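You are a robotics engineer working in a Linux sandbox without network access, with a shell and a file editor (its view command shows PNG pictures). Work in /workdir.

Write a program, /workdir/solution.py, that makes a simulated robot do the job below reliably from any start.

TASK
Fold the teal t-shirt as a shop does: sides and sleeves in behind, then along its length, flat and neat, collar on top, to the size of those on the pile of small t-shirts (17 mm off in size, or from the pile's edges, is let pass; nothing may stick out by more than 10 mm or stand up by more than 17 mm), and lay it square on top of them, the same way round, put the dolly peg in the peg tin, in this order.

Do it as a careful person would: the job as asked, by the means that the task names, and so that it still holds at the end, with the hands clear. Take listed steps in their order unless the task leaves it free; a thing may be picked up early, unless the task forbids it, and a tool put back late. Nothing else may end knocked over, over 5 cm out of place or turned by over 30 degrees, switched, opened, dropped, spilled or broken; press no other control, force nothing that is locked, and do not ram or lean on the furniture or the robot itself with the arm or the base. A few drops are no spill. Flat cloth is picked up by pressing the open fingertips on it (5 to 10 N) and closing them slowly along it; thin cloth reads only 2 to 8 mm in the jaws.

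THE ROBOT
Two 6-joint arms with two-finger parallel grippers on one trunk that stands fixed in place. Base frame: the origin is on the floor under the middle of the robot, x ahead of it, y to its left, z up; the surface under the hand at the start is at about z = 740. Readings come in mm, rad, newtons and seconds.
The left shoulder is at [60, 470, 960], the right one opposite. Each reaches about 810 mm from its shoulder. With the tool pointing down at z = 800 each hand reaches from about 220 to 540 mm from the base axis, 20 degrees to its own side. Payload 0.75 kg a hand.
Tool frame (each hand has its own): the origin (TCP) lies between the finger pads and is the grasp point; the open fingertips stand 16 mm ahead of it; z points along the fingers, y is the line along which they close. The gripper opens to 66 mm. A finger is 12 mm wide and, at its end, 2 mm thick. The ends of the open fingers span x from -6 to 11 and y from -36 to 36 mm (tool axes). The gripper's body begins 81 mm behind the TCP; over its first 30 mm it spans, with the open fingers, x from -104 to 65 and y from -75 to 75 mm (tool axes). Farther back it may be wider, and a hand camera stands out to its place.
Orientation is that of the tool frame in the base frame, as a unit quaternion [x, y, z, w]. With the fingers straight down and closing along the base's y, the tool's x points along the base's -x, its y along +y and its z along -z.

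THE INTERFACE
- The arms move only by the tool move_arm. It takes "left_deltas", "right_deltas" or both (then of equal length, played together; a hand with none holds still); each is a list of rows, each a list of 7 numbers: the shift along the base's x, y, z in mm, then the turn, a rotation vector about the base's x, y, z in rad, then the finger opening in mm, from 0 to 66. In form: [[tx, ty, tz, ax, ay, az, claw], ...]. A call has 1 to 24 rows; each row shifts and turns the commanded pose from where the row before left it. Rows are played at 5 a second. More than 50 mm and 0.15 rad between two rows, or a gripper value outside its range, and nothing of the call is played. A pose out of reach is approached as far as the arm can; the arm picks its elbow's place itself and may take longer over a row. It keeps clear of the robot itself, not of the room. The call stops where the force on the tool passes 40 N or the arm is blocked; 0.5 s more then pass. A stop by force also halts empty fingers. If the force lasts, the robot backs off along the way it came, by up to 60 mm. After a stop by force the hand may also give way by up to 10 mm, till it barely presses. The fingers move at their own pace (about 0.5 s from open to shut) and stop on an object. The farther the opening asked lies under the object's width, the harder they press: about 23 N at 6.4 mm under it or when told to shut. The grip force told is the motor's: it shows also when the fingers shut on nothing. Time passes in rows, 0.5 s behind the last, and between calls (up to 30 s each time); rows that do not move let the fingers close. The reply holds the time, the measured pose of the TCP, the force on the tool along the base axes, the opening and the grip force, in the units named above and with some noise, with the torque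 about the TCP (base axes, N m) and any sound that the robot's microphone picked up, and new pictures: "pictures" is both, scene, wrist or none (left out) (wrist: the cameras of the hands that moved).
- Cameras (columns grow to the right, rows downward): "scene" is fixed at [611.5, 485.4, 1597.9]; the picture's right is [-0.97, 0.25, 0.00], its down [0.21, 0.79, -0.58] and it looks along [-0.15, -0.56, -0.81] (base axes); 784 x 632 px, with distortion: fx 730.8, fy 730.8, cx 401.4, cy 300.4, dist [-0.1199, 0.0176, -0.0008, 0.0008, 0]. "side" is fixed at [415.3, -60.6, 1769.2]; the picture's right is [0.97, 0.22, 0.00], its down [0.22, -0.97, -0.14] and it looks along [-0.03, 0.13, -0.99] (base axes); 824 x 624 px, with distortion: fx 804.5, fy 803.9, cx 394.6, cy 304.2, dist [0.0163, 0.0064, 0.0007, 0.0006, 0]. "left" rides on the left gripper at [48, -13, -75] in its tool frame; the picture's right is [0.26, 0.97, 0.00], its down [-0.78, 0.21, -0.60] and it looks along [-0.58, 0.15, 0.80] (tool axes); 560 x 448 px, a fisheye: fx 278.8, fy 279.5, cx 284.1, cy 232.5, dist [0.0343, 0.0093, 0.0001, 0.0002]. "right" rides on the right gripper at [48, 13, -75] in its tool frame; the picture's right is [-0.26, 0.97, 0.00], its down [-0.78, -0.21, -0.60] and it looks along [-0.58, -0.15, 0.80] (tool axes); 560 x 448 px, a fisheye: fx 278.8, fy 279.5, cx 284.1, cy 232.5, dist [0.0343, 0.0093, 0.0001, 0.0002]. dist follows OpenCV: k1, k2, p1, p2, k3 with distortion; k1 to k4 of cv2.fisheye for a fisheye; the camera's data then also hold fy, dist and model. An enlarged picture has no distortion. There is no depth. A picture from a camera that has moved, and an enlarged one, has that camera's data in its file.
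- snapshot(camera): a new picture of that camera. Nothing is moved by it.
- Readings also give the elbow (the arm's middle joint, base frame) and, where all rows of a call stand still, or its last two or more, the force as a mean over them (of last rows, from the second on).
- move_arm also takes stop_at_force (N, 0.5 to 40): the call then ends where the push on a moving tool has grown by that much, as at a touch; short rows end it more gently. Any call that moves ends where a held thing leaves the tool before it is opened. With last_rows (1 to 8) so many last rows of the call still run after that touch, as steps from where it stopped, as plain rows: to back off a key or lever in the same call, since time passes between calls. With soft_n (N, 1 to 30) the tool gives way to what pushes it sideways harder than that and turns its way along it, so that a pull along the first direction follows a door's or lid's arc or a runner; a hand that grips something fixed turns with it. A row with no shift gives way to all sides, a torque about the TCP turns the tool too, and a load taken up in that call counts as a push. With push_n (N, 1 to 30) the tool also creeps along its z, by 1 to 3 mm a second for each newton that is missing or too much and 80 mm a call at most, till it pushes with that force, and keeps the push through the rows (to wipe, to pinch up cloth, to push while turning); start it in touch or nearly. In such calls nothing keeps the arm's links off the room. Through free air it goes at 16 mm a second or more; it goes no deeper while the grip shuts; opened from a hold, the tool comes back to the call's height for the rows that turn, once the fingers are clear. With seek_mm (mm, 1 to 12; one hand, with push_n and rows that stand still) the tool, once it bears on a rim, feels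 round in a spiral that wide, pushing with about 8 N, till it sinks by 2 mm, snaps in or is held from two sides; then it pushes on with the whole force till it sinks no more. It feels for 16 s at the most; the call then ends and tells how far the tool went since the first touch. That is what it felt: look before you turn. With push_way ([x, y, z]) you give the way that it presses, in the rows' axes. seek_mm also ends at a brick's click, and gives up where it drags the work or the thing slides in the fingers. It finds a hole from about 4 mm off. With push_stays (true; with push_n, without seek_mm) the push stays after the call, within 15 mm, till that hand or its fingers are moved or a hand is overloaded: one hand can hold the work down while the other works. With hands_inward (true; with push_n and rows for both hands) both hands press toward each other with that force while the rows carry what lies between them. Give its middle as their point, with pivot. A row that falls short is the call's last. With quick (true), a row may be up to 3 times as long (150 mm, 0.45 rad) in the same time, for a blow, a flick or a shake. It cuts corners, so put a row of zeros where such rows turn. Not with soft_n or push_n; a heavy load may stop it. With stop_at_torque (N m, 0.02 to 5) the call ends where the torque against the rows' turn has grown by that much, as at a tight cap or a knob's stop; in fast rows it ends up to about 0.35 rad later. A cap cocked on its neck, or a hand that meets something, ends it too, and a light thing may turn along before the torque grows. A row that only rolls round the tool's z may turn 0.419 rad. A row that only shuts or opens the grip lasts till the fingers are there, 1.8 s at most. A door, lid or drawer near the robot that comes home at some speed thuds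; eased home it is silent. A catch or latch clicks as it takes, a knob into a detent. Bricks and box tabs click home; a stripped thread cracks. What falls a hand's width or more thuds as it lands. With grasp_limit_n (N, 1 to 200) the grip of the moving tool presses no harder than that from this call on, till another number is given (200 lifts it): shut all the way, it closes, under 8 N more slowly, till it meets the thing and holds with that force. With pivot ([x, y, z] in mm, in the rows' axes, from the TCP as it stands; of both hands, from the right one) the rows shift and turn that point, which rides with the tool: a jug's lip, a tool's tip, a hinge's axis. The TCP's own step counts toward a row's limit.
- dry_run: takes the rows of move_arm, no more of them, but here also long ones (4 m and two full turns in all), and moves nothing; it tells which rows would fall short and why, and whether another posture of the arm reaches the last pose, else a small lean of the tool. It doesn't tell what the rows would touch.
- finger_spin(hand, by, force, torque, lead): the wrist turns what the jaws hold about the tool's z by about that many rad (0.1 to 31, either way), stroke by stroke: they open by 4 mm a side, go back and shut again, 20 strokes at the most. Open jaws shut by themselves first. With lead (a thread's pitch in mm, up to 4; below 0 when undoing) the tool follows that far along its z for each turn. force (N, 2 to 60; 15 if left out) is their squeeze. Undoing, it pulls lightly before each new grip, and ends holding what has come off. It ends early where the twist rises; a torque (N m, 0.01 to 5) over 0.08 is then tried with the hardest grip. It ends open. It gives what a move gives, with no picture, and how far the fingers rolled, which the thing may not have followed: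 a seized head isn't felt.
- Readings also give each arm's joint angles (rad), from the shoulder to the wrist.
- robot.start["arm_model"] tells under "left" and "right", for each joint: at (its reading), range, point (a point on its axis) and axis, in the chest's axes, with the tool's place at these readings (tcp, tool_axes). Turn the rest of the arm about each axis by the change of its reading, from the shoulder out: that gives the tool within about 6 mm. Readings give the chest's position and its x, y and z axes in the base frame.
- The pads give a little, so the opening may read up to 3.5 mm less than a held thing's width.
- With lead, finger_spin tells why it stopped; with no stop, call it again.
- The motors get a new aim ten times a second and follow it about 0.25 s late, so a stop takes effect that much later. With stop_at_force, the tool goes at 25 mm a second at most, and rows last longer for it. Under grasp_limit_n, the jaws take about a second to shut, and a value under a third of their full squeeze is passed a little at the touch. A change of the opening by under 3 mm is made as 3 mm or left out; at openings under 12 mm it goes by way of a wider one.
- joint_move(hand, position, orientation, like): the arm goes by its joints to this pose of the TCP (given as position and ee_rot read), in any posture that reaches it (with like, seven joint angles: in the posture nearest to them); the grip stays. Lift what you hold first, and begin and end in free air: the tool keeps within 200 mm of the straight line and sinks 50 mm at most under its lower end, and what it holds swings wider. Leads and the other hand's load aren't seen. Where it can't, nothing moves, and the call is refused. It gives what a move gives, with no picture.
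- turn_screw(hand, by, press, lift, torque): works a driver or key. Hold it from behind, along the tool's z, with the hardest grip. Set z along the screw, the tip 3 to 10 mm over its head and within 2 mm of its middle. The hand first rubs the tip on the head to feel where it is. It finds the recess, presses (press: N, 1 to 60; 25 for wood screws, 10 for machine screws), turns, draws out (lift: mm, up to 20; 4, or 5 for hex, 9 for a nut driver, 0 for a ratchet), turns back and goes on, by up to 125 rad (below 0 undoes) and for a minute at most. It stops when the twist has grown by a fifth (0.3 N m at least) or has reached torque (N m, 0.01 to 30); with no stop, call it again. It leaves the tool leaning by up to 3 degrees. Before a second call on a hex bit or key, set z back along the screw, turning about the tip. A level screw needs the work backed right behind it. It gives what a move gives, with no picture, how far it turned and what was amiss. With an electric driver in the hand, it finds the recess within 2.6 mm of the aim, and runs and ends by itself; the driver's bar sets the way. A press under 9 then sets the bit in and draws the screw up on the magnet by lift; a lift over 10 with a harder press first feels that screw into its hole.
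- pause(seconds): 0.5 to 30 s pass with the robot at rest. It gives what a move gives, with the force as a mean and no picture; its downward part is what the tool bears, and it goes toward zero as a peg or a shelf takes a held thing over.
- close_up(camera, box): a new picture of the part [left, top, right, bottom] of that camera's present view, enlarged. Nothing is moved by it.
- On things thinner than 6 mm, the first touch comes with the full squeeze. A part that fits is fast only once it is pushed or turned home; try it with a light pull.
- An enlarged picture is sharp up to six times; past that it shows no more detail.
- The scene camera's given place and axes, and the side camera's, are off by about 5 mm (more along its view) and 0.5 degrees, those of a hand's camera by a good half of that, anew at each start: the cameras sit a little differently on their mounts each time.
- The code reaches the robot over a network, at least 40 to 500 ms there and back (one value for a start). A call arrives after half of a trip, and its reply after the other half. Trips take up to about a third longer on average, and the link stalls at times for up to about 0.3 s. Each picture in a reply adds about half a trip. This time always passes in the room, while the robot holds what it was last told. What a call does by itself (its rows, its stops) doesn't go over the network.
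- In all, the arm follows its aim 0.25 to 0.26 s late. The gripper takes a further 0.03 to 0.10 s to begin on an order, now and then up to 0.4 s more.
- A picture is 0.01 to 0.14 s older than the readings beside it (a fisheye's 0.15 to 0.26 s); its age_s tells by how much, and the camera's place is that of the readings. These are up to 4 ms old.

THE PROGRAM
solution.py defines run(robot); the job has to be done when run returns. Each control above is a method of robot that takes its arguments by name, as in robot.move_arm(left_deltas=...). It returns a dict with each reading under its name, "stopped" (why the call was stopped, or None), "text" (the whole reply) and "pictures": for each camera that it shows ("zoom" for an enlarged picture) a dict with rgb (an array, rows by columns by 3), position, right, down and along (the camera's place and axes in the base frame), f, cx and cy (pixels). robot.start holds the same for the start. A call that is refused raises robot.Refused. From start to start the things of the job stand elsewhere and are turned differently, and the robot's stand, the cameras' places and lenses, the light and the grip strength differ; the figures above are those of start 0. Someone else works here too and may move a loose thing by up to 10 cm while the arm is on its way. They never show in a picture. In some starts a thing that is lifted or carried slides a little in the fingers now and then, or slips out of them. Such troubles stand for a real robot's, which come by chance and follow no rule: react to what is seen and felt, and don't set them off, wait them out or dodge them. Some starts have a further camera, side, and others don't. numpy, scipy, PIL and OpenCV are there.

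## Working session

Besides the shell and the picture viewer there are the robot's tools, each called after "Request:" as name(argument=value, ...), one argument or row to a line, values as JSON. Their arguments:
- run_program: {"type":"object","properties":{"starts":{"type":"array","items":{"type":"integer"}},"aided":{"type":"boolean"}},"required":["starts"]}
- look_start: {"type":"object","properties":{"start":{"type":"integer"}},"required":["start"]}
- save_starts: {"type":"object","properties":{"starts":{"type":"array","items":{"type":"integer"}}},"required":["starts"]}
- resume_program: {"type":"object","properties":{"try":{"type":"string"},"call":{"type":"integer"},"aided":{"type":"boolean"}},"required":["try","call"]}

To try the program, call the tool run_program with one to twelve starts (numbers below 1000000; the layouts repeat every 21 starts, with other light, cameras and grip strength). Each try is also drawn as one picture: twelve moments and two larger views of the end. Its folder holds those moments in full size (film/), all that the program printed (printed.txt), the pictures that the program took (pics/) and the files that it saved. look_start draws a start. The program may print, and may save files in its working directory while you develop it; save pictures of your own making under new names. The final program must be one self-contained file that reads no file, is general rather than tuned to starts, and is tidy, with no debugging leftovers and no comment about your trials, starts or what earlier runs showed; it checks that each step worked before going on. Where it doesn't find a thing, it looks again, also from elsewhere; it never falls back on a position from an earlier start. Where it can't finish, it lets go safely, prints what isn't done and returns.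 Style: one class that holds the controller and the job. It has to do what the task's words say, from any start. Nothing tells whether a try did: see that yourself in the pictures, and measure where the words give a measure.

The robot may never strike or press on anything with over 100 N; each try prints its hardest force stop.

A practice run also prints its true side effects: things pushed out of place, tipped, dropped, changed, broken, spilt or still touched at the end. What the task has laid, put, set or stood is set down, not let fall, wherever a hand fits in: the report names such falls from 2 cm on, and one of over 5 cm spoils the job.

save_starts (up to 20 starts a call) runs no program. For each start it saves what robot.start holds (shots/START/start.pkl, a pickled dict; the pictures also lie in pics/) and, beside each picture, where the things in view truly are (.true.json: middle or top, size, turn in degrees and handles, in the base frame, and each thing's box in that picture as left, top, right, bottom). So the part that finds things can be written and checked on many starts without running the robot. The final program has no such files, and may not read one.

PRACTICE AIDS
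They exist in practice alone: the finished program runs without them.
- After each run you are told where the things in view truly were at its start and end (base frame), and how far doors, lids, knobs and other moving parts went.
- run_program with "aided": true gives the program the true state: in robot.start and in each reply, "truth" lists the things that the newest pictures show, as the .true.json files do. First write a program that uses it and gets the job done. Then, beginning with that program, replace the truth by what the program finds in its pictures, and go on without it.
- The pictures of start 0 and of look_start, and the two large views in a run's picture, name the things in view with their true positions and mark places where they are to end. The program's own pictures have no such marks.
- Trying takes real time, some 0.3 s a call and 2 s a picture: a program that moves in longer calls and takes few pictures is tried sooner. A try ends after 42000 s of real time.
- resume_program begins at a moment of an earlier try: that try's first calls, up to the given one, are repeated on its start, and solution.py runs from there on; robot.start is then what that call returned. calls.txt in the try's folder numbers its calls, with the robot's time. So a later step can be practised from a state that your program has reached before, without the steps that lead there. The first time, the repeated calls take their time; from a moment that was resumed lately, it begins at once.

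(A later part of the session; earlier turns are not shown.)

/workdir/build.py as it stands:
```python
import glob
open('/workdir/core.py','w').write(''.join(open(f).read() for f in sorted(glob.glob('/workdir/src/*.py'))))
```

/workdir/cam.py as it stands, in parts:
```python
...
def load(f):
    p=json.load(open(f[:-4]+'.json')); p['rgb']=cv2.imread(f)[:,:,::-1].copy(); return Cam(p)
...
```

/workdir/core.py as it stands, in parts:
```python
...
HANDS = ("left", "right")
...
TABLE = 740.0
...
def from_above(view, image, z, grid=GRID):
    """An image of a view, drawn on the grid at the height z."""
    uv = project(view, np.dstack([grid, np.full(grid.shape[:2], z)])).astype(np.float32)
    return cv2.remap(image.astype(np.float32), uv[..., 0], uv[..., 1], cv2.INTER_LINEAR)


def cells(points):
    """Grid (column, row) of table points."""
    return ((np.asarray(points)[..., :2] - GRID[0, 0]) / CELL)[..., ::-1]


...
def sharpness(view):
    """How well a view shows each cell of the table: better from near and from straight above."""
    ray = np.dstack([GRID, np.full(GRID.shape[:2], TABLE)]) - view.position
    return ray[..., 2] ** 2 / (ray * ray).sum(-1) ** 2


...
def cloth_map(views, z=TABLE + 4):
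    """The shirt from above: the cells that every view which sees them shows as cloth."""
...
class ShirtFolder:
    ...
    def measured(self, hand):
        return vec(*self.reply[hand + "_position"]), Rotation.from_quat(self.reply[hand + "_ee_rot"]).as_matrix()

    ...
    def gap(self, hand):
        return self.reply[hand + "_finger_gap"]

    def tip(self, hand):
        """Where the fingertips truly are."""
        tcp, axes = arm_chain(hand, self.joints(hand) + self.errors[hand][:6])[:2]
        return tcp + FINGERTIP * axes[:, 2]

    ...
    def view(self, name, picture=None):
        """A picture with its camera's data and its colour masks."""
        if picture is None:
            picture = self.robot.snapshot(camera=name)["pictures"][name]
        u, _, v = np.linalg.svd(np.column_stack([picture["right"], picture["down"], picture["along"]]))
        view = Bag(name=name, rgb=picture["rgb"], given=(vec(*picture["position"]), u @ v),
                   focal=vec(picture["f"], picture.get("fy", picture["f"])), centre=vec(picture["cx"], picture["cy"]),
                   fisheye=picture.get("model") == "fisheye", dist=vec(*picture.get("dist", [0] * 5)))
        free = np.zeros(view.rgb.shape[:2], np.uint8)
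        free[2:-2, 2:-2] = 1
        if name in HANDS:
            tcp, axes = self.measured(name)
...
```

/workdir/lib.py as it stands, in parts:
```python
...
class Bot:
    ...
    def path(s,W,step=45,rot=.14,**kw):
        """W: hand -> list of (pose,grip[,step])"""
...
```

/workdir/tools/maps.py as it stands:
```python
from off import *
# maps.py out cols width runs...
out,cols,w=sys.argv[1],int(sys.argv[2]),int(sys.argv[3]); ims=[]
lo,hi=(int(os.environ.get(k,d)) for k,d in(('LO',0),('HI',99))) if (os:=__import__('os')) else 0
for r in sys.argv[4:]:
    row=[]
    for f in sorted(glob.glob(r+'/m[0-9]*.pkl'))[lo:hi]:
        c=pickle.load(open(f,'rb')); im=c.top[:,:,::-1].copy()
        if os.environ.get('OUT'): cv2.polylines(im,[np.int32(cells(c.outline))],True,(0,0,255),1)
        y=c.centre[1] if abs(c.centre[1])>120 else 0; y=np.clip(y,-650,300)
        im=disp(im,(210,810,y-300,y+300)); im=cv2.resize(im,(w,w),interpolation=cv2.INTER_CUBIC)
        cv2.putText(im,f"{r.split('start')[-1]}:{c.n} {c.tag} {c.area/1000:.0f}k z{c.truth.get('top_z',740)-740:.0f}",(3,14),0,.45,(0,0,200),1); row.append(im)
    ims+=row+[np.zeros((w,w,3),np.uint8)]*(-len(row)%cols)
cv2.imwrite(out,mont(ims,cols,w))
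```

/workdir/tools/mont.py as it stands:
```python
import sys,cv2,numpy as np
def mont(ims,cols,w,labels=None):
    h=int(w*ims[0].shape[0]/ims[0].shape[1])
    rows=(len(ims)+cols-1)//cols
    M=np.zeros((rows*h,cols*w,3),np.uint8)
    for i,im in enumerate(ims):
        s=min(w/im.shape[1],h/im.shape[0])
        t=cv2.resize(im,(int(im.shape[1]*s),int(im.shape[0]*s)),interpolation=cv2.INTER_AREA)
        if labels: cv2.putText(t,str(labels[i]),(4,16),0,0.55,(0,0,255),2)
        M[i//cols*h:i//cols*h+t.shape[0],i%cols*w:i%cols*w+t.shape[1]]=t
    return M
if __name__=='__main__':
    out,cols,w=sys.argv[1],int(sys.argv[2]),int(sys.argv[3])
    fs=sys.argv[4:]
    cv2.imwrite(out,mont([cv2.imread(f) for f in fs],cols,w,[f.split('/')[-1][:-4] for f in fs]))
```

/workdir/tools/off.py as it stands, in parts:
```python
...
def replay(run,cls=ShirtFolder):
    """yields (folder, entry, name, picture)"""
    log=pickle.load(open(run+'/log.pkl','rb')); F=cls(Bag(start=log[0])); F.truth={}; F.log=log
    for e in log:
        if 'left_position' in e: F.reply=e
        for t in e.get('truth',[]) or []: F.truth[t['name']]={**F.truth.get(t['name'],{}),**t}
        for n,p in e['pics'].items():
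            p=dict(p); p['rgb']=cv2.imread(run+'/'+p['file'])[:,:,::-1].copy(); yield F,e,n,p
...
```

View /workdir/start0/pics/000_side.png

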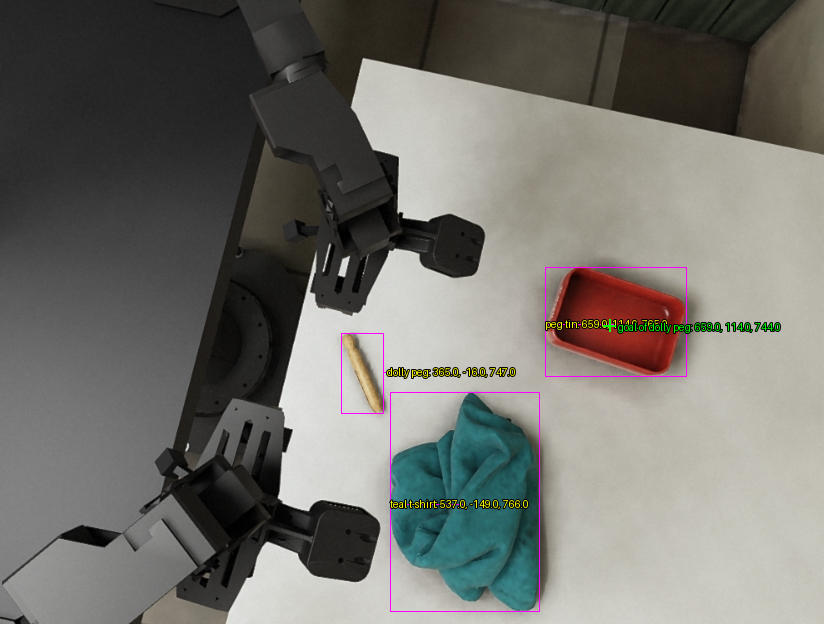

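```bash
cd /workdir && cat tools/off.py && python - <<'E'
import sys; sys.path.insert(0,'tools')
from off import *
L=pickle.load(open('layouts.pkl','rb'))
print(L[0].truth['teal t-shirt'])
for k,s in L.items():
    t=s.truth['teal t-shirt']; p=s.things['pile']
    print(k,s.cloth.centre.round(),t.get('own_corners'),t.get('neck'),'pile',p[:2].round(),round(np.degrees(p[2])),'tin',s.things['tin'][:2].round(),'peg',s.things['peg'][:2].round())
E
```

```text
import sys; sys.path.insert(0,'/workdir'); sys.path.insert(0,'/workdir/tools')
import build
from core import *
import pickle, glob, time
from mont import mont
np.set_printoptions(precision=1,suppress=True,linewidth=200)
def replay(run,cls=ShirtFolder):
    """yields (folder, entry, name, picture)"""
    log=pickle.load(open(run+'/log.pkl','rb')); F=cls(Bag(start=log[0])); F.truth={}; F.log=log
    for e in log:
        if 'left_position' in e: F.reply=e
        for t in e.get('truth',[]) or []: F.truth[t['name']]={**F.truth.get(t['name'],{}),**t}
        for n,p in e['pics'].items():
            p=dict(p); p['rgb']=cv2.imread(run+'/'+p['file'])[:,:,::-1].copy(); yield F,e,n,p
def disp(top,box=None):
    "grid image -> x up, y left"
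    if box: (c0,r0),(c1,r1)=np.int32(cells([[box[0],box[2]],[box[1],box[3]]])); top=top[r0:r1,c0:c1]
    return np.ascontiguousarray(np.uint8(np.clip(top[::-1,::-1],0,255)))
{'name': 'teal t-shirt', 'centre': [537.0, -149.0, 766.0], 'corners': [[465.0, -220.0, 763.0], [632.0, -245.0, 747.0], [577.0, -41.0, 748.0], [428.0, -108.0, 745.0]], 'top_z': 813.0, 'own_corners': [[555.0, -156.0, 741.0], [524.0, -97.0, 741.0], [503.0, -60.0, 745.0], [600.0, -225.0, 741.0]], 'lies_open': 0.24, 'neck': [542.0, -34.0, 741.0], 'box': [40, 145, 187, 275]}
0 [ 544. -141.] [[555.0, -156.0, 741.0], [524.0, -97.0, 741.0], [503.0, -60.0, 745.0], [600.0, -225.0, 741.0]] [542.0, -34.0, 741.0] pile [ 528. -534.] 30 tin [667. 120.] peg [373. -14.]
1 [ 393. -357.] [[414.0, -366.0, 741.0], [379.0, -309.0, 741.0], [357.0, -274.0, 745.0], [464.0, -432.0, 741.0]] [394.0, -245.0, 741.0] pile [ 370. -685.] -5 tin [543. -46.] peg [ 320. -198.]
2 [ 387. -319.] [[408.0, -332.0, 741.0], [376.0, -274.0, 741.0], [355.0, -237.0, 745.0], [455.0, -401.0, 741.0]] [393.0, -210.0, 741.0] pile [ 365. -731.] -25 tin [474. -37.] peg [285.  24.]
3 [ 492. -305.] [[503.0, -316.0, 741.0], [483.0, -252.0, 741.0], [469.0, -212.0, 745.0], [536.0, -392.0, 741.0]] [512.0, -193.0, 741.0] pile [ 551. -648.] 31 tin [483. 105.] peg [490. -51.]
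4 [ 439. -166.] [[458.0, -172.0, 741.0], [425.0, -114.0, 741.0], [403.0, -78.0, 745.0], [504.0, -240.0, 741.0]] [442.0, -51.0, 741.0] pile [ 462. -585.] 25 tin [405. 161.] peg [240.  80.]
5 [ 334. -168.] [[350.0, -182.0, 741.0], [334.0, -117.0, 741.0], [324.0, -76.0, 745.0], [377.0, -260.0, 741.0]] [368.0, -60.0, 741.0] pile [ 509. -669.] 22 tin [475. 114.] peg [329.  31.]
6 [ 489. -133.] [[512.0, -139.0, 741.0], [475.0, -84.0, 741.0], [451.0, -49.0, 745.0], [564.0, -204.0, 741.0]] [488.0, -19.0, 741.0] pile [ 533. -505.] -19 tin [655. 103.] peg [292.  23.]
7 [515. -90.] [[540.0, -90.0, 741.0], [495.0, -42.0, 741.0], [465.0, -12.0, 745.0], [602.0, -145.0, 741.0]] [496.0, 24.0, 741.0] pile [ 500. -619.] 24 tin [585. 202.] peg [337. 139.]
8 [ 551. -115.] [[572.0, -119.0, 741.0], [533.0, -65.0, 741.0], [508.0, -31.0, 745.0], [626.0, -182.0, 741.0]] [543.0, 0.0, 741.0] pile [ 536. -687.] 1 tin [552. 131.] peg [347.  37.]
9 [ 478. -225.] [[488.0, -239.0, 741.0], [477.0, -173.0, 741.0], [470.0, -132.0, 745.0], [509.0, -319.0, 741.0]] [515.0, -120.0, 741.0] pile [ 512. -641.] -27 tin [565.  56.] peg [411. 149.]
10 [ 402. -198.] [[425.0, -212.0, 741.0], [396.0, -153.0, 741.0], [376.0, -115.0, 745.0], [469.0, -283.0, 741.0]] [416.0, -90.0, 741.0] pile [ 372. -622.] 21 tin [545.  60.] peg [352. 101.]
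11 [ 503. -184.] [[527.0, -191.0, 741.0], [493.0, -133.0, 741.0], [471.0, -97.0, 745.0], [575.0, -258.0, 741.0]] [508.0, -69.0, 741.0] pile [ 486. -647.] -8 tin [490.  85.] peg [329.  35.]
12 [408. -38.] [[427.0, -41.0, 741.0], [379.0, 5.0, 741.0], [348.0, 33.0, 745.0], [492.0, -92.0, 741.0]] [376.0, 71.0, 741.0] pile [ 524. -570.] 22 tin [579. 231.] peg [338. 233.]
13 [510.  46.] [[530.0, 58.0, 741.0], [464.0, 67.0, 741.0], [422.0, 72.0, 745.0], [612.0, 54.0, 741.0]] [423.0, 119.0, 741.0] pile [ 725. -253.] 40 tin [290. 257.] peg [242.  95.]
14 [ 500. -238.] [[512.0, -253.0, 741.0], [491.0, -190.0, 741.0], [477.0, -150.0, 745.0], [545.0, -329.0, 741.0]] [519.0, -131.0, 741.0] pile [ 432. -632.] 8 tin [474.   8.] peg [298. -87.]
15 [ 408. -176.] [[425.0, -183.0, 741.0], [396.0, -124.0, 741.0], [376.0, -86.0, 745.0], [469.0, -254.0, 741.0]] [416.0, -61.0, 741.0] pile [ 453. -594.] 16 tin [565. 150.] peg [280. 101.]
16 [ 493. -256.] [[501.0, -269.0, 741.0], [486.0, -204.0, 741.0], [477.0, -163.0, 745.0], [525.0, -349.0, 741.0]] [522.0, -149.0, 741.0] pile [ 431. -753.] 24 tin [560.  17.] peg [337. -76.]
17 [ 545. -213.] [[561.0, -217.0, 741.0], [521.0, -164.0, 741.0], [495.0, -130.0, 745.0], [617.0, -278.0, 741.0]] [529.0, -98.0, 741.0] pile [ 606. -603.] 21 tin [553.  51.] peg [366. 104.]
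18 [ 448. -185.] [[472.0, -193.0, 741.0], [440.0, -135.0, 741.0], [420.0, -98.0, 745.0], [518.0, -263.0, 741.0]] [459.0, -72.0, 741.0] pile [ 360. -629.] 23 tin [429. 152.] peg [294.  41.]
19 [ 432. -155.] [[449.0, -172.0, 741.0], [440.0, -106.0, 741.0], [433.0, -64.0, 745.0], [468.0, -252.0, 741.0]] [479.0, -52.0, 741.0] pile [ 535. -494.] 6 tin [503. 176.] peg [320.  69.]
20 [ 416. -265.] [[435.0, -269.0, 741.0], [384.0, -226.0, 741.0], [352.0, -199.0, 745.0], [502.0, -318.0, 741.0]] [379.0, -160.0, 741.0] pile [ 350. -707.] 6 tin [ 595. -131.] peg [413.  24.]
```

```bash
cd /workdir && rm -f a.png && HI=5 python tools/maps.py a.png 5 330 runs/015_start25 runs/015_start26 runs/015_start28 runs/015_start29 runs/015_start32 runs/015_start33
```

```text
(no output)
```

View /workdir/a.png

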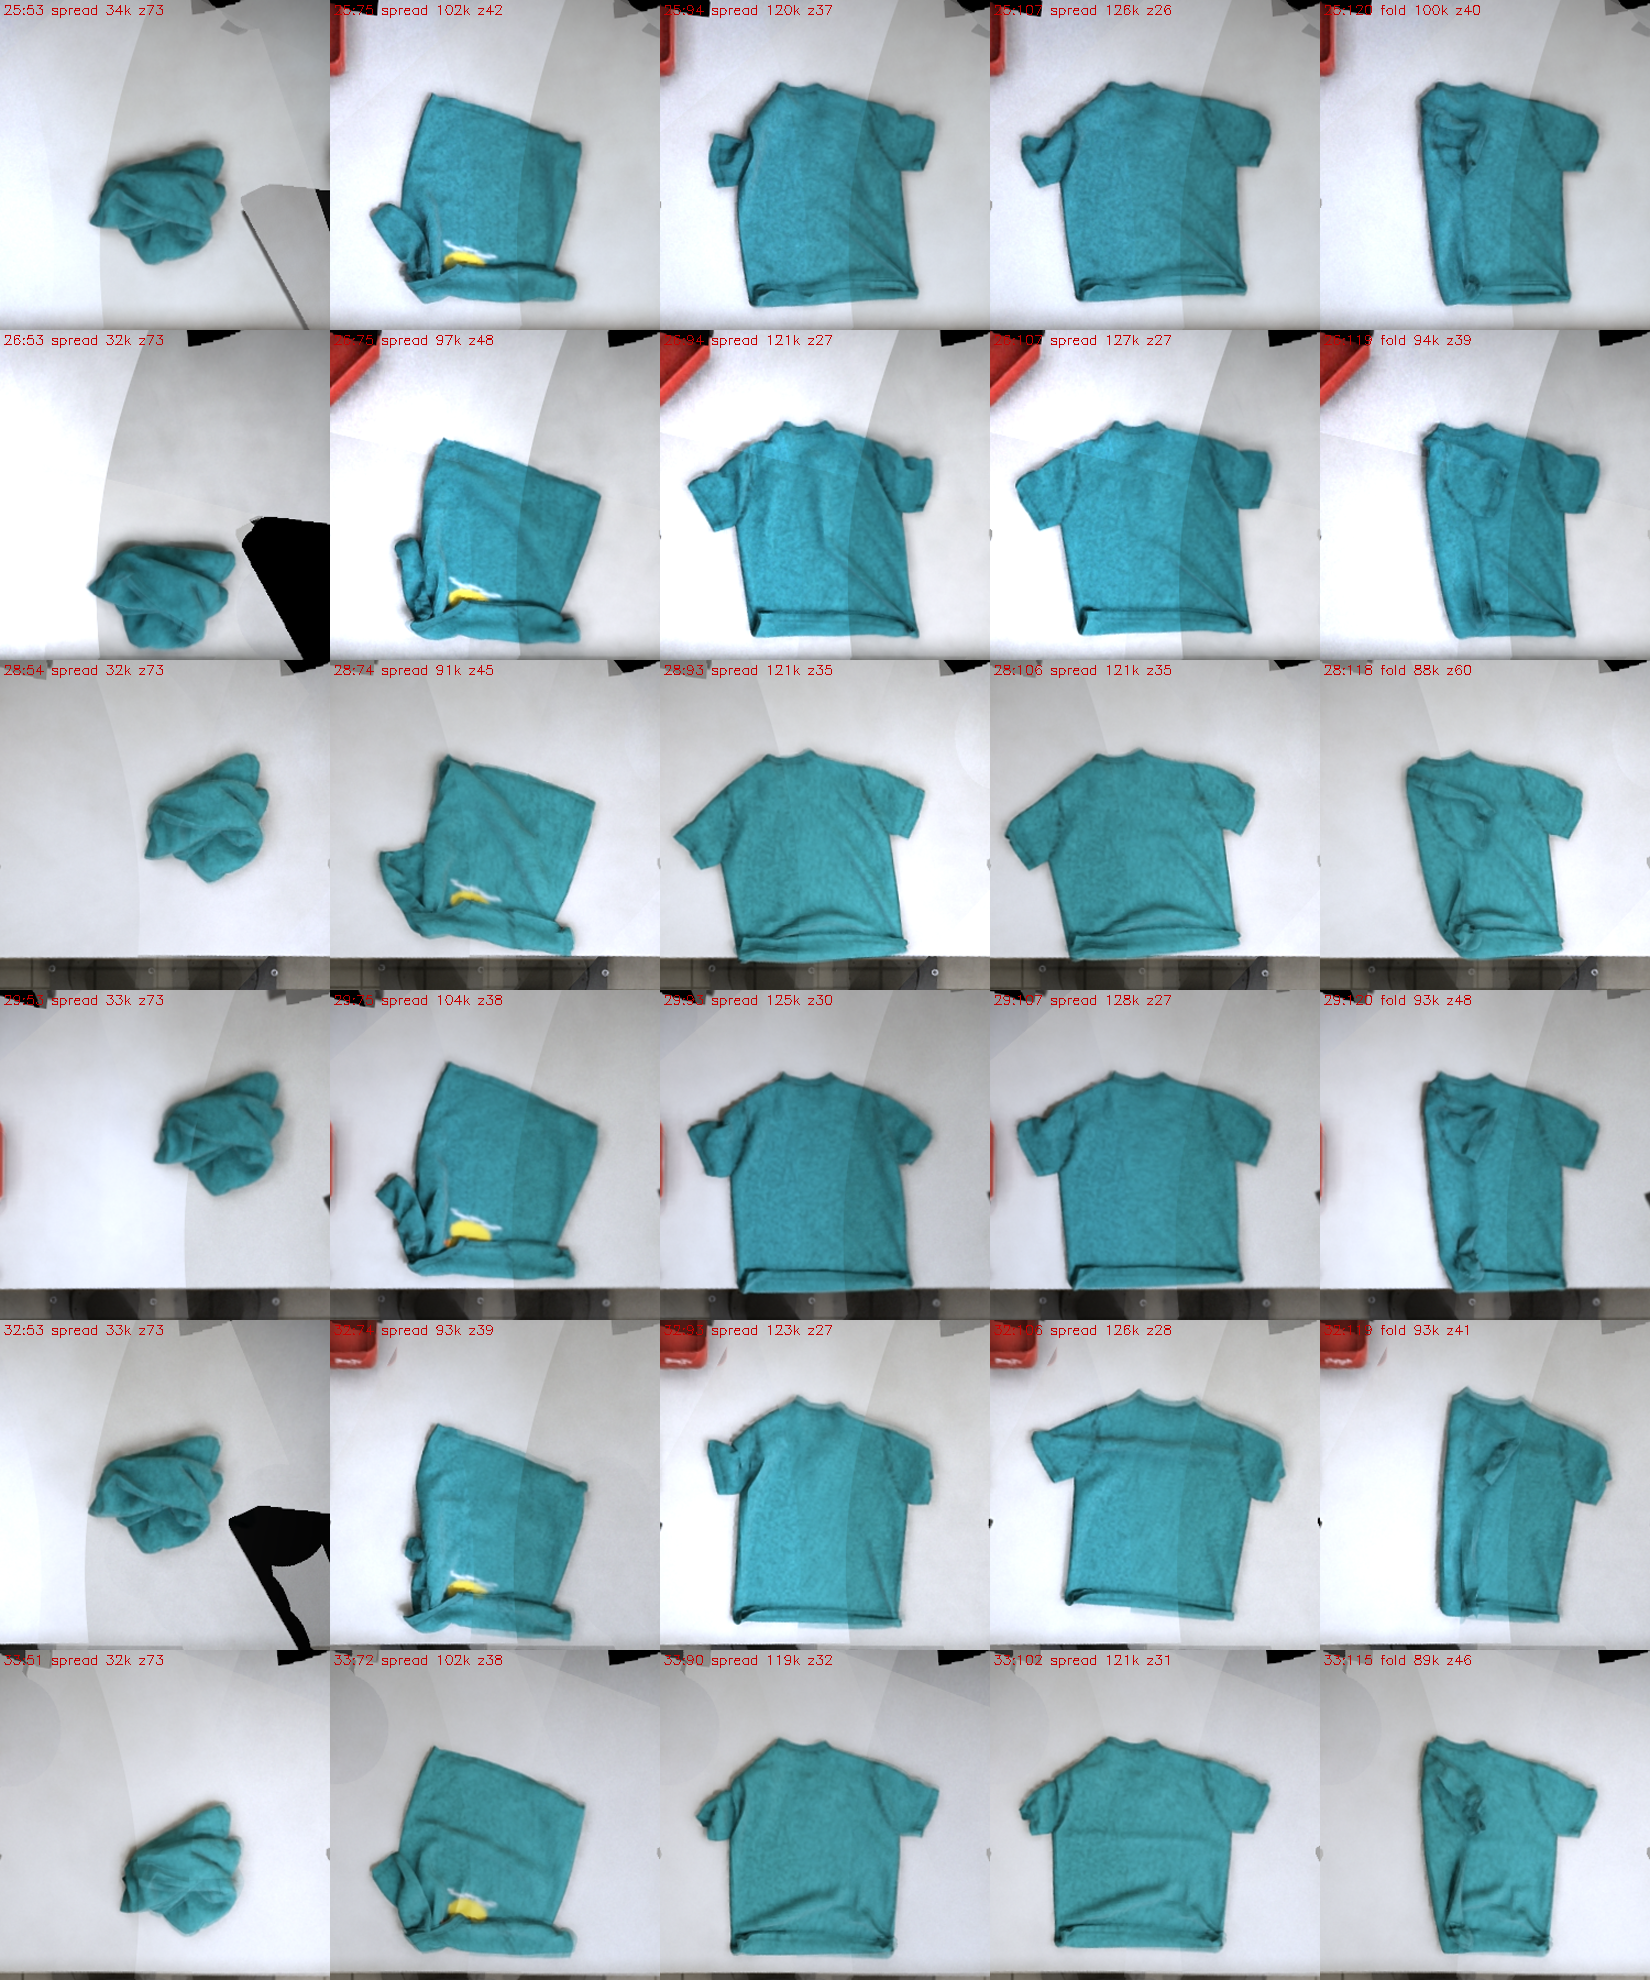

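```bash
cd /workdir && rm -f a.png && HI=6 python tools/maps.py a.png 6 300 runs/015_start21 runs/015_start22 runs/015_start23 runs/015_start24 runs/015_start30 runs/015_start38
```

```text
(no output)
```

View /workdir/a.png

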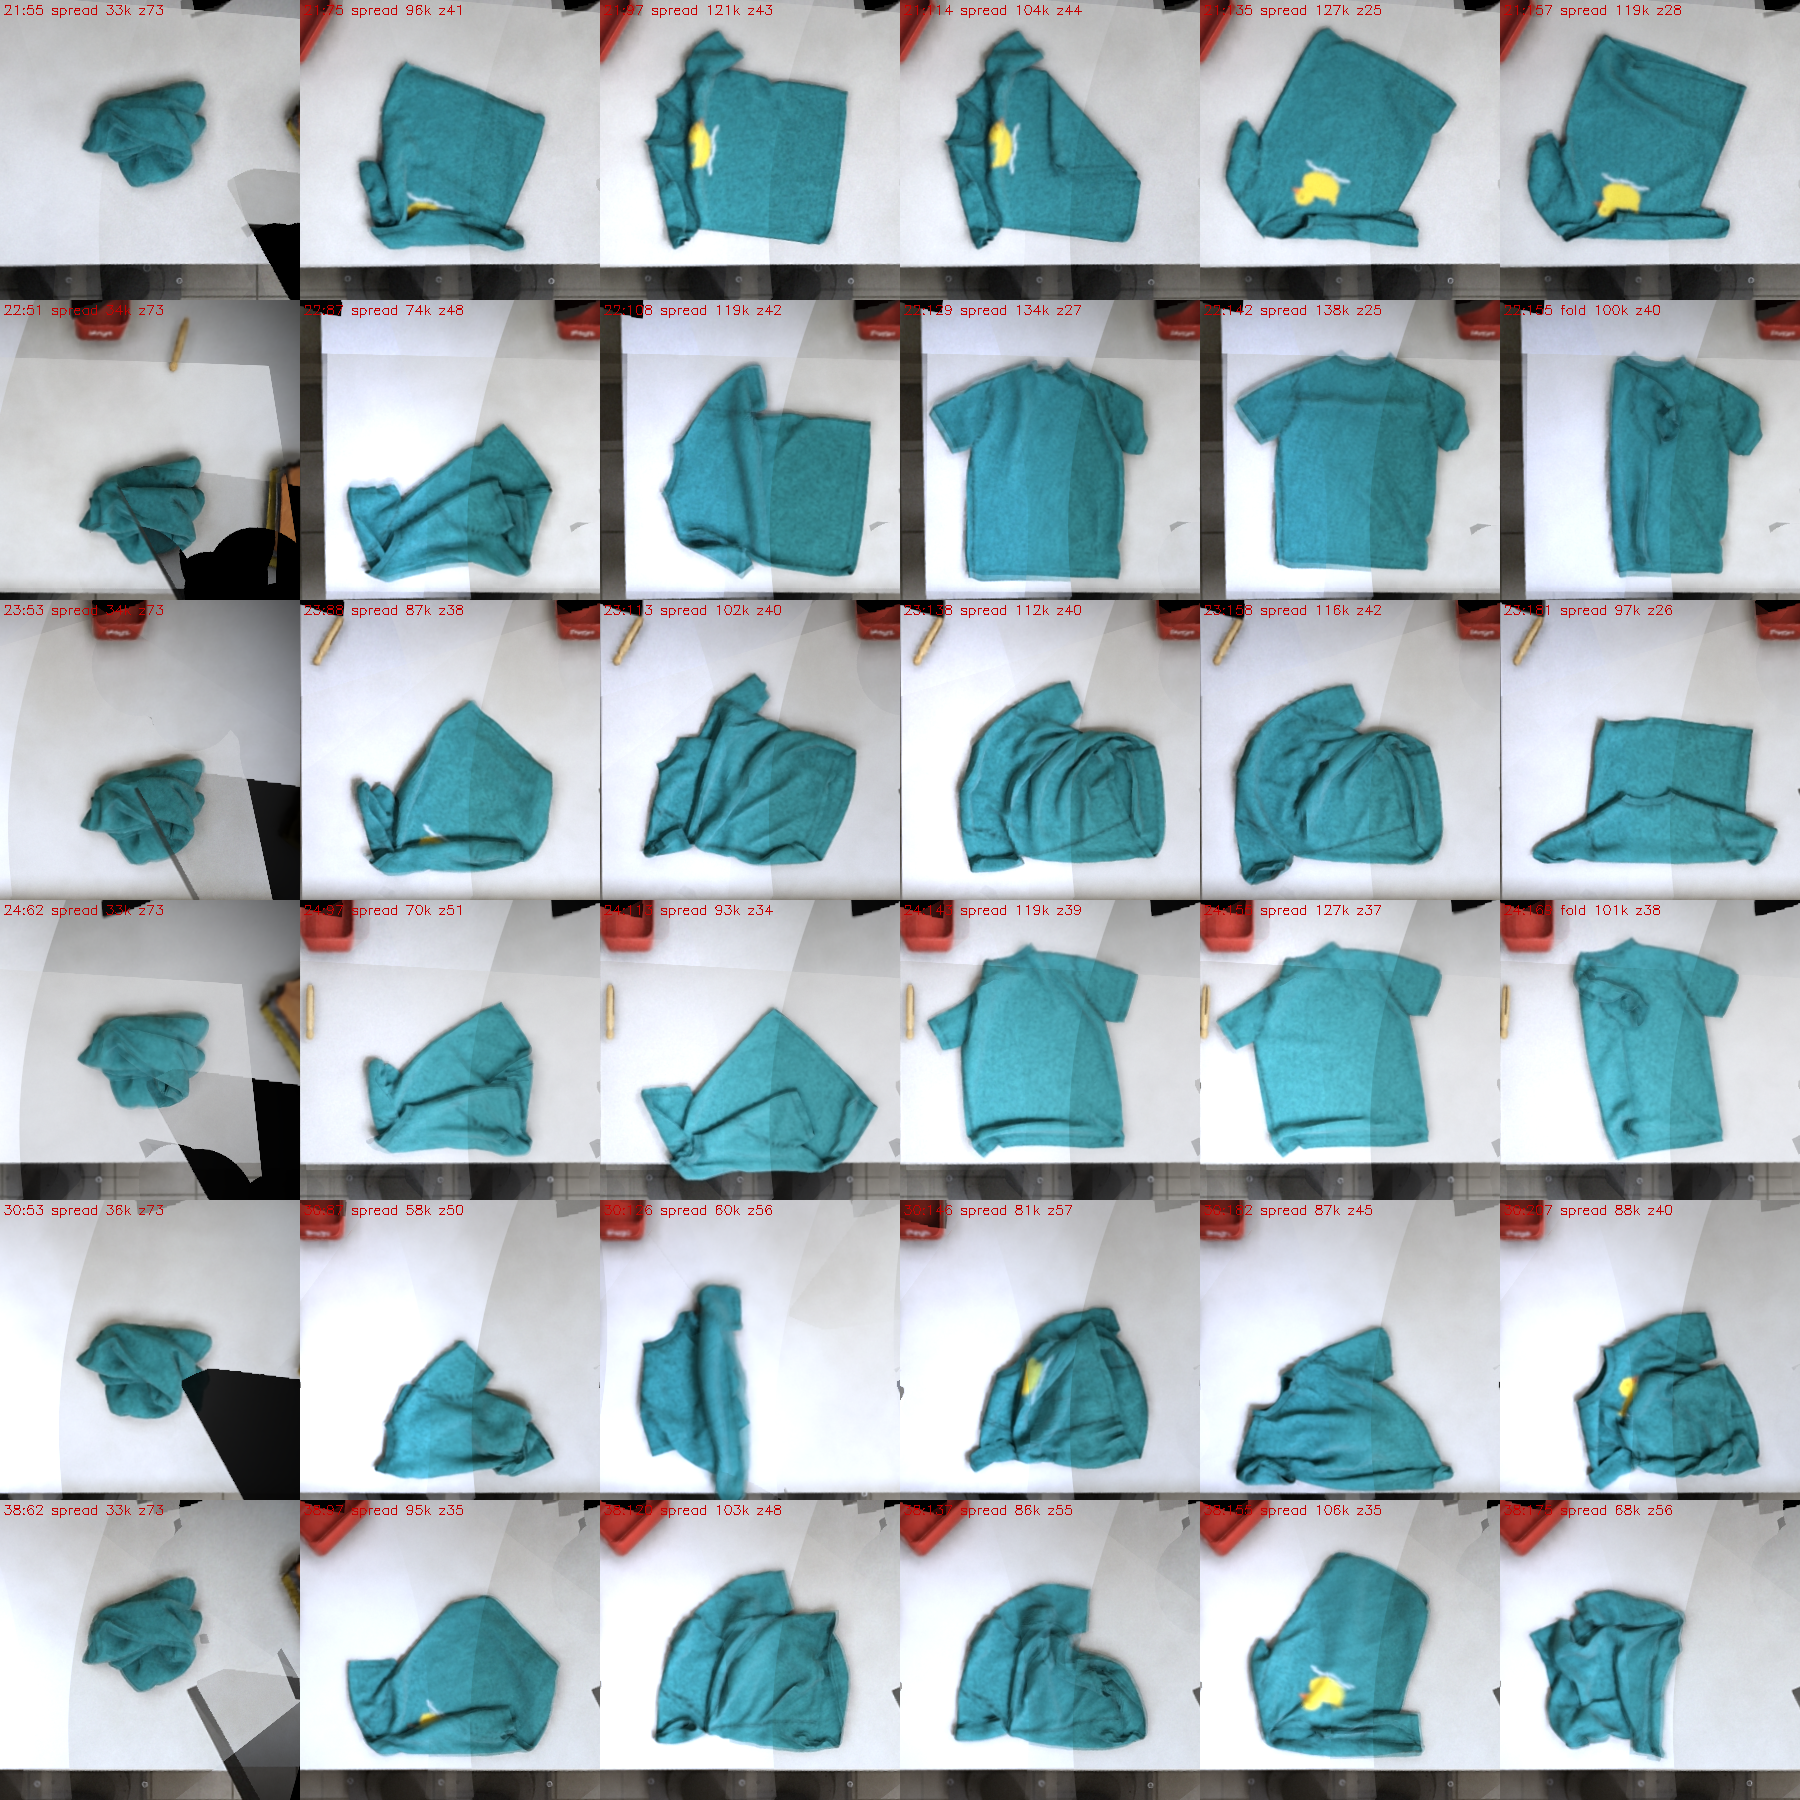

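```bash
cd /workdir && for s in 22 23 24 38 30; do echo == $s; grep -n "^#" runs/015_start$s/out.txt | awk -F'[# ]' '$2>=50 && $2<=85' | grep -v "route\|look_from\|travel" | cut -c1-190 | head -22; done
```

```text
== 22
34:#55 drag/pinch t=104.2 real=7 r:[ 364. -245.  740.] t0.1 e=[ 0. -0. -0.] Fz=5 g=55.6
35:#56 drag/pinch t=105.1 real=8 r:[ 364. -245.  740.] t0.1 e=[1. 0. 3.] Fz=13 g=54.9
36:#57 drag/pinch t=110.7 real=66 r:[ 364. -245.  739.] t0.1 e=[ 1. -0.  3.] Fz=15 g=3.8
37:#58 drag/lead t=112.5 real=22 r:[ 316. -135.  752.] t0.1 e=[-2. -2. -2.] Fz=3 g=3.5
38:#59 drag/release t=114.2 real=18 r:[ 317. -134.  803.] t0.1 e=[-1. -1. -1.] Fz=-5 g=25.5
44:#70 lay/pinch t=133.4 real=13 l:[ 319. -144.  752.] t0.5 e=[-0. -1. 12.] Fz=15 g=56.0 r:[ 435. -361.  744.] t0.1 e=[1. 0. 4.] Fz=11 g=56.0
45:#71 lay/pinch t=135.5 real=35 l:[ 306. -152.  751.] t0.5 e=[-14.  -9.  11.] Fz=11 g=3.5 r:[ 436. -361.  744.] t0.1 e=[2. 0. 4.] Fz=13 g=5.6
46:#72 lay/lead t=140.2 real=75 l:[ 461.    8. 1038.] t1.1 e=[ -79.  -93. -146.] Fz=4 g=3.5 r:[ 488. -201. 1000.] t1.5 e=[ -52. -100. -184.] Fz=-0 g=5.2
47:#73 lay/lead t=144.5 real=77 l:[ 541.  102. 1185.] t1.1 e=[1. 1. 1.] Fz=-5 g=3.5 r:[ 540.  -99. 1182.] t1.5 e=[-0.  2. -2.] Fz=-5 g=4.9
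48:#74 lay/lead t=145.5 real=18 l:[ 541.  113. 1181.] t1.1 e=[ 1.  0. -3.] Fz=-8 g=3.5 r:[ 541. -114. 1186.] t1.4 e=[ 1. -0.  2.] Fz=-1 g=4.9
49:#75 lay/lead t=146.5 real=15 l:[ 541.  125. 1183.] t1.1 e=[ 1.  0. -1.] Fz=6 g=3.5 r:[ 540. -124. 1186.] t1.4 e=[-0.  1.  2.] Fz=-2 g=4.9
50:#76 lay/lead t=147.4 real=15 l:[ 540.  135. 1184.] t1.1 e=[ 0. -2. -0.] Fz=-7 g=3.5 r:[ 539. -135. 1182.] t1.4 e=[-1.  2. -2.] Fz=4 g=4.9
51:#77 lay/lead t=148.2 real=13 l:[ 538.  144. 1182.] t1.1 e=[-2. -6. -2.] Fz=6 g=3.5 r:[ 537. -143. 1184.] t1.3 e=[-3.  6. -0.] Fz=-4 g=5.2
52:#78 lay/lead t=152.0 real=69 l:[537. 145. 996.] t0.5 e=[205.  -1. 207.] Fz=2 g=3.1 r:[ 535. -142.  991.] t0.2 e=[204.   4. 202.] Fz=-4 g=4.9
53:#79 lay/lead t=155.4 real=66 l:[330. 147. 791.] t0.5 e=[-1.  1.  2.] Fz=3 g=3.1 r:[ 331. -145.  791.] t0.2 e=[-0.  1.  2.] Fz=-2 g=4.2
54:#80 lay/lead t=156.9 real=29 l:[300. 143. 755.] t0.5 e=[2. 1. 3.] Fz=5 g=3.1 r:[ 299. -143.  754.] t0.1 e=[ 1. -1.  2.] Fz=4 g=4.2
55:#81 lay/release t=163.1 real=93 l:[274. 141. 805.] t0.5 e=[ 1. -1.  3.] Fz=-6 g=26.2 r:[ 274. -141.  803.] t0.1 e=[0. 1. 1.] Fz=-5 g=26.2
== 23
35:#57 drag/pinch t=130.5 real=10 r:[ 362. -210.  742.] t0.1 e=[-1. -1.  2.] Fz=8 g=55.4
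36:#58 drag/pinch t=131.7 real=13 r:[ 364. -209.  742.] t0.1 e=[-0.  1.  4.] Fz=13 g=55.4
37:#59 drag/pinch t=133.4 real=21 r:[ 365. -208.  742.] t0.1 e=[1. 1. 4.] Fz=11 g=3.5
38:#60 drag/lead t=135.6 real=27 r:[ 328. -129.  754.] t0.1 e=[-1. -1.  0.] Fz=3 g=3.5
39:#61 drag/release t=137.4 real=19 r:[ 328. -128.  805.] t0.1 e=[-1. -1.  1.] Fz=-6 g=26.4
45:#72 lay/pinch t=163.8 real=12 l:[ 330. -135.  743.] t0.5 e=[-1. -2.  3.] Fz=9 g=55.7 r:[ 462. -326.  743.] t0.1 e=[-0. -1.  3.] Fz=8 g=56.0
46:#73 lay/pinch t=165.0 real=18 r:[ 463. -326.  742.] t0.1 e=[-0. -1.  5.] Fz=12 g=56.3
47:#74 lay/pinch t=167.1 real=39 l:[ 333. -137.  744.] t0.5 e=[ 2. -4.  4.] Fz=2 g=3.8 r:[ 464. -325.  742.] t0.1 e=[1. 1. 5.] Fz=11 g=6.7
48:#75 lay/lead t=172.8 real=119 l:[ 547.   94. 1182.] t1.1 e=[ 3. -1. -2.] Fz=7 g=3.8 r:[ 546.  -96. 1182.] t1.0 e=[ 2. -1. -2.] Fz=-7 g=6.4
49:#76 lay/lead t=174.3 real=31 l:[ 545.  106. 1182.] t1.2 e=[ 1. -1. -2.] Fz=-7 g=3.8 r:[ 545. -108. 1182.] t1.0 e=[ 2. -1. -2.] Fz=8 g=6.4
50:#77 lay/lead t=175.6 real=26 l:[ 546.  118. 1179.] t1.1 e=[ 3. -1. -5.] Fz=-6 g=3.8 r:[ 545. -120. 1184.] t0.9 e=[ 1. -1.  0.] Fz=-10 g=6.4
51:#78 lay/lead t=176.8 real=20 l:[ 544.  128. 1181.] t1.1 e=[-0. -3. -3.] Fz=7 g=3.8 r:[ 543. -127. 1181.] t0.9 e=[-1.  4. -3.] Fz=7 g=6.4
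52:#79 lay/lead t=178.0 real=20 l:[ 541.  137. 1184.] t1.1 e=[-3. -6.  0.] Fz=-5 g=3.8 r:[ 540. -138. 1183.] t0.9 e=[-4.  5. -1.] Fz=-11 g=6.4
53:#80 lay/lead t=183.7 real=117 l:[333. 137. 790.] t0.5 e=[-2. -2.  1.] Fz=4 g=3.8 r:[ 335. -136.  791.] t0.1 e=[-1.  3.  2.] Fz=2 g=6.1
54:#81 lay/lead t=185.5 real=37 l:[302. 132. 754.] t0.5 e=[-1. -3.  2.] Fz=4 g=3.8 r:[ 304. -134.  754.] t0.1 e=[2. 1. 2.] Fz=4 g=6.1
55:#82 lay/release t=187.9 real=45 l:[298. 132. 800.] t0.5 e=[-5. -3. -2.] Fz=-6 g=25.8 r:[ 302. -136.  802.] t0.1 e=[-1. -1.  0.] Fz=-6 g=26.1
== 24
32:#52 bring/carry t=108.4 real=2 l:[378.   2. 744.] t0.0 e=[-0.  1.  0.] Fz=5 g=13.7
33:#53 bring/carry t=111.5 real=3 l:[580. 281. 758.] t0.0 e=[-0.  1.  0.] Fz=3 g=13.7
34:#54 carry/let_go t=112.7 real=1 l:[585. 279. 749.] t0.0 e=[ 5. -1.  5.] Fz=2 g=13.7
35:#55 carry/let_go t=115.0 real=1 l:[579. 282. 811.] t0.0 e=[-1.  2.  2.] Fz=-5 g=26.6
42:#66 drag/pinch t=136.9 real=10 r:[ 493. -184.  744.] t0.1 e=[-2.  0.  4.] Fz=10 g=55.0
43:#67 drag/pinch t=138.8 real=24 r:[ 494. -183.  743.] t0.1 e=[-1.  1.  3.] Fz=11 g=3.1
44:#68 drag/lead t=141.0 real=26 r:[425. -73. 753.] t0.1 e=[-1.  0. -1.] Fz=3 g=3.1
45:#69 drag/release t=143.4 real=27 r:[426. -73. 806.] t0.1 e=[-0.  0.  2.] Fz=-5 g=26.2
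51:#80 lay/pinch t=167.9 real=12 l:[427. -86. 747.] t0.5 e=[ 0. -1.  7.] Fz=6 g=55.7 r:[ 529. -290.  747.] t0.1 e=[ 0. -1.  7.] Fz=15 g=56.4
52:#81 lay/pinch t=168.9 real=17 l:[429. -90. 747.] t0.5 e=[ 2. -5. 13.] Fz=14 g=55.7
53:#82 lay/pinch t=171.5 real=48 l:[428. -94. 747.] t0.5 e=[ 1. -9. 13.] Fz=9 g=3.1 r:[ 530. -289.  747.] t0.1 e=[1. 1. 7.] Fz=17 g=6.5
54:#83 lay/lead t=177.0 real=102 l:[ 595.   90. 1184.] t1.3 e=[1. 0. 0.] Fz=-5 g=3.1 r:[ 593.  -89. 1185.] t1.2 e=[-0.  1.  1.] Fz=-5 g=4.8
55:#84 lay/lead t=178.0 real=18 l:[ 595.  102. 1183.] t1.3 e=[ 2. -1. -1.] Fz=4 g=3.1 r:[ 593. -100. 1183.] t1.2 e=[-0.  2. -1.] Fz=5 g=4.8
56:#85 lay/lead t=179.1 real=19 l:[ 593.  113. 1185.] t1.2 e=[ 0. -2.  1.] Fz=-7 g=3.1 r:[ 592. -113. 1187.] t1.1 e=[-1.  1.  3.] Fz=-6 g=4.8
== 38
31:#52 bring/carry t=97.2 real=1 l:[359. 188. 744.] t0.0 e=[-0.  1.  0.] Fz=10 g=13.6
32:#53 bring/carry t=99.7 real=3 l:[576. 321. 759.] t0.0 e=[-4.  1.  1.] Fz=2 g=13.6
33:#54 carry/let_go t=100.8 real=1 l:[578. 321. 744.] t0.0 e=[-2.  1. -0.] Fz=4 g=13.6
34:#55 carry/let_go t=103.1 real=2 l:[579. 322. 808.] t0.0 e=[-1.  2. -1.] Fz=-5 g=26.9
41:#66 drag/pinch t=123.5 real=9 r:[ 501. -100.  748.] t0.2 e=[2. 1. 8.] Fz=13 g=55.3
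42:#67 drag/pinch t=125.4 real=29 r:[503. -99. 749.] t0.2 e=[3. 3. 9.] Fz=10 g=3.8
43:#68 drag/lead t=127.6 real=28 r:[453. -38. 752.] t0.4 e=[ 1. -1. -2.] Fz=4 g=3.8
44:#69 drag/release t=129.9 real=26 r:[453. -39. 807.] t0.4 e=[ 1. -1.  3.] Fz=-4 g=25.5
50:#80 lay/pinch t=152.5 real=18 l:[459. -41. 745.] t0.4 e=[ 1. -2.  5.] Fz=13 g=55.3 r:[ 618. -216.  751.] t0.5 e=[ 6.  1. 11.] Fz=12 g=56.0
51:#81 lay/pinch t=158.2 real=101 l:[453. -48. 744.] t0.4 e=[-5. -9.  4.] Fz=7 g=4.5 r:[ 621. -215.  751.] t0.5 e=[ 8.  3. 11.] Fz=9 g=5.2
52:#82 lay/lead t=162.1 real=78 l:[ 584.   96. 1186.] t1.1 e=[ 1. -2.  2.] Fz=-5 g=4.2 r:[ 584.  -93. 1185.] t1.1 e=[1. 4. 1.] Fz=-4 g=4.9
53:#83 lay/lead t=163.0 real=16 l:[ 585.  108. 1184.] t1.1 e=[ 2. -2. -0.] Fz=8 g=4.2 r:[ 585. -106. 1182.] t1.1 e=[ 2.  3. -2.] Fz=8 g=4.9
54:#84 lay/lead t=164.1 real=19 l:[ 586.  121. 1178.] t1.2 e=[ 3. -0. -6.] Fz=-4 g=4.2 r:[ 585. -121. 1184.] t1.0 e=[1. 1. 0.] Fz=-9 g=4.9
55:#85 lay/lead t=165.1 real=17 l:[ 587.  132. 1180.] t1.1 e=[ 3. -1. -4.] Fz=-8 g=4.2 r:[ 583. -130. 1182.] t1.0 e=[-0.  4. -2.] Fz=5 g=4.9
== 30
35:#57 drag/pinch t=113.2 real=8 r:[ 488. -109.  744.] t0.1 e=[-1.  0.  4.] Fz=6 g=56.0
36:#58 drag/pinch t=114.2 real=14 r:[ 489. -108.  743.] t0.1 e=[0. 1. 8.] Fz=10 g=55.7
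37:#59 drag/pinch t=115.6 real=20 r:[ 492. -109.  743.] t0.1 e=[2. 1. 8.] Fz=10 g=3.6
38:#60 drag/lead t=117.7 real=27 r:[454. -45. 754.] t0.2 e=[-0. -2. -0.] Fz=4 g=3.6
39:#61 drag/release t=120.6 real=33 r:[456. -45. 805.] t0.2 e=[ 1. -2.  1.] Fz=-6 g=25.5
45:#72 lay/pinch t=144.1 real=28 l:[455. -51. 745.] t0.5 e=[-1. -2.  5.] Fz=9 g=55.7 r:[ 414. -233.  746.] t0.2 e=[1. 1. 6.] Fz=15 g=55.2
46:#73 lay/pinch t=146.3 real=50 l:[452. -55. 745.] t0.5 e=[-4. -6.  5.] Fz=5 g=3.6 r:[ 416. -232.  745.] t0.2 e=[2. 2. 5.] Fz=12 g=6.2
47:#74 lay/lead t=150.8 real=96 l:[ 537.   84. 1187.] t0.9 e=[ 0. -1.  3.] Fz=-2 g=3.6 r:[ 536.  -85. 1184.] t1.0 e=[-0.  0.  0.] Fz=-5 g=5.9
48:#75 lay/lead t=152.1 real=24 l:[ 537.   97. 1182.] t0.9 e=[ 1.  0. -2.] Fz=6 g=3.6 r:[ 536.  -99. 1185.] t1.1 e=[-0. -2.  1.] Fz=4 g=5.9
49:#76 lay/lead t=153.1 real=21 l:[ 536.  108. 1184.] t0.9 e=[-0. -1.  0.] Fz=-9 g=3.6 r:[ 537. -107. 1182.] t1.0 e=[ 0.  2. -2.] Fz=-9 g=5.9
50:#77 lay/lead t=154.2 real=22 l:[ 534.  115. 1182.] t0.9 e=[-3. -6. -2.] Fz=7 g=3.6 r:[ 534. -117. 1181.] t1.0 e=[-2.  4. -3.] Fz=6 g=5.9
51:#78 lay/lead t=155.2 real=21 l:[ 532.  124. 1180.] t0.9 e=[-5. -9. -4.] Fz=8 g=3.6 r:[ 531. -126. 1186.] t0.9 e=[-6.  7.  2.] Fz=-10 g=5.9
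52:#79 lay/lead t=160.7 real=121 l:[328. 126. 790.] t0.3 e=[-0. -1.  1.] Fz=1 g=3.6 r:[ 328. -126.  790.] t0.2 e=[-0.  1.  1.] Fz=4 g=5.6
53:#80 lay/lead t=162.4 real=90 l:[295. 123. 753.] t0.3 e=[-0. -0.  1.] Fz=3 g=3.6 r:[ 297. -123.  754.] t0.2 e=[2. 1. 2.] Fz=7 g=5.6
54:#81 lay/release t=165.1 real=58 l:[294. 123. 803.] t0.3 e=[-1. -0.  1.] Fz=-5 g=25.5 r:[ 294. -124.  802.] t0.2 e=[-1. -1. -0.] Fz=-6 g=25.5
```

```bash
cd /workdir && for s in 21 25 26 28 29 32 33; do grep "lay/pinch" runs/015_start$s/out.txt | grep -v "g=5[0-9]" | head -1 | cut -c1-190; done
cat > tools/heap.py <<'E'
from off import *
ims=[]
for s,(a,b),n in ((22,(60,66),71),(23,(62,68),74),(24,(70,76),82),(38,(70,76),81),(30,(62,68),73),(21,(50,56),0),(25,(48,54),0),(26,(48,54),0),(28,(49,55),0),(29,(48,54),0),(32,(48,54),0),(33,(46,52),0)):
    views=[]
    for F,e,name,p in replay(f'runs/015_start{s}'):
        if a<=e['n']<=b and e['call'][0]=='snapshot': F.errors=e['errors']; views.append(F.view(name,p))
        if e['n']>b: break
    num=0;den=1e-12
    for v in views:
        w=from_above(v,v.free,TABLE+14)*sharpness(v)**2*(6 if v.name=='side' else 1); num=num+w[...,None]*from_above(v,v.rgb/F.white[v.name]*220,TABLE+14); den=den+w
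    top=np.uint8(np.clip(num/den[...,None],0,255))[:,:,::-1].copy(); c=cloth_map(views)
    e=next(e for e in F.log if e['n']>b and e.get('left_finger_gap',99)<12 and e.get('right_finger_gap',99)<12); F.reply=e; F.errors=e['errors']
    k=4; top=cv2.resize(top,None,fx=k,fy=k,interpolation=cv2.INTER_CUBIC)
    for h in HANDS:
        t=F.tip(h)[:2]; y=F.measured(h)[1][:2,1]
        cv2.line(top,*[np.int32(cells(t+d*28*y)*k+k/2).tolist() for d in(1,-1)],(0,0,255),2)
    cv2.polylines(top,[np.int32(cells(c.outline)*k+k/2)],True,(0,255,255),1)
    (c0,r0),(c1,r1)=np.int32(cells([c.centre-170,c.centre+170]))*k
    im=np.ascontiguousarray(top[r0:r1,c0:c1][::-1,::-1]); cv2.putText(im,f"{s} {F.gap('left')} {F.gap('right')}",(5,30),0,1,(0,0,255),2); ims.append(cv2.resize(im,(460,460),interpolation=cv2.INTER_AREA))
cv2.imwrite('a.png',mont(ims,4,460))
E
rm -f a.png; python tools/heap.py
```

```text
#60 lay/pinch t=96.6 real=26 l:[525. -31. 748.] t0.7 e=[ 5. -2.  8.] Fz=8 g=3.6 r:[ 638. -231.  744.] t0.4 e=[ 5. -2.  4.] Fz=6 g=2.9
#59 lay/pinch t=116.7 real=26 l:[409. -50. 741.] t0.4 e=[-3. -2.  1.] Fz=8 g=3.7 r:[ 520. -253.  736.] t0.1 e=[-0. -1.  2.] Fz=12 g=3.5
#59 lay/pinch t=102.1 real=83 l:[339. -55. 742.] t0.2 e=[-2. -0.  2.] Fz=8 g=3.7 r:[ 396. -273.  741.] t0.1 e=[2. 1. 4.] Fz=8 g=7.8
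#60 lay/pinch t=117.7 real=83 l:[473.  20. 744.] t0.4 e=[7. 6. 4.] Fz=11 g=3.4 r:[ 626. -149.  742.] t0.5 e=[3. 0. 9.] Fz=13 g=6.5
#60 lay/pinch t=109.6 real=29 l:[509.   1. 742.] t0.5 e=[-0.  1. -0.] Fz=6 g=3.1 r:[ 651. -189.  748.] t0.5 e=[ 6.  0. 16.] Fz=0 g=4.6
#58 lay/pinch t=127.4 real=90 l:[482. -75. 746.] t0.6 e=[ 6. -2.  6.] Fz=10 g=3.4 r:[ 586. -270.  742.] t0.1 e=[-2. -7.  2.] Fz=10 g=4.6
#56 lay/pinch t=103.5 real=82 l:[354.  61. 744.] t0.2 e=[4. 3. 4.] Fz=14 g=3.9 r:[ 511. -100.  745.] t0.2 e=[1. 1. 5.] Fz=10 g=3.0
```

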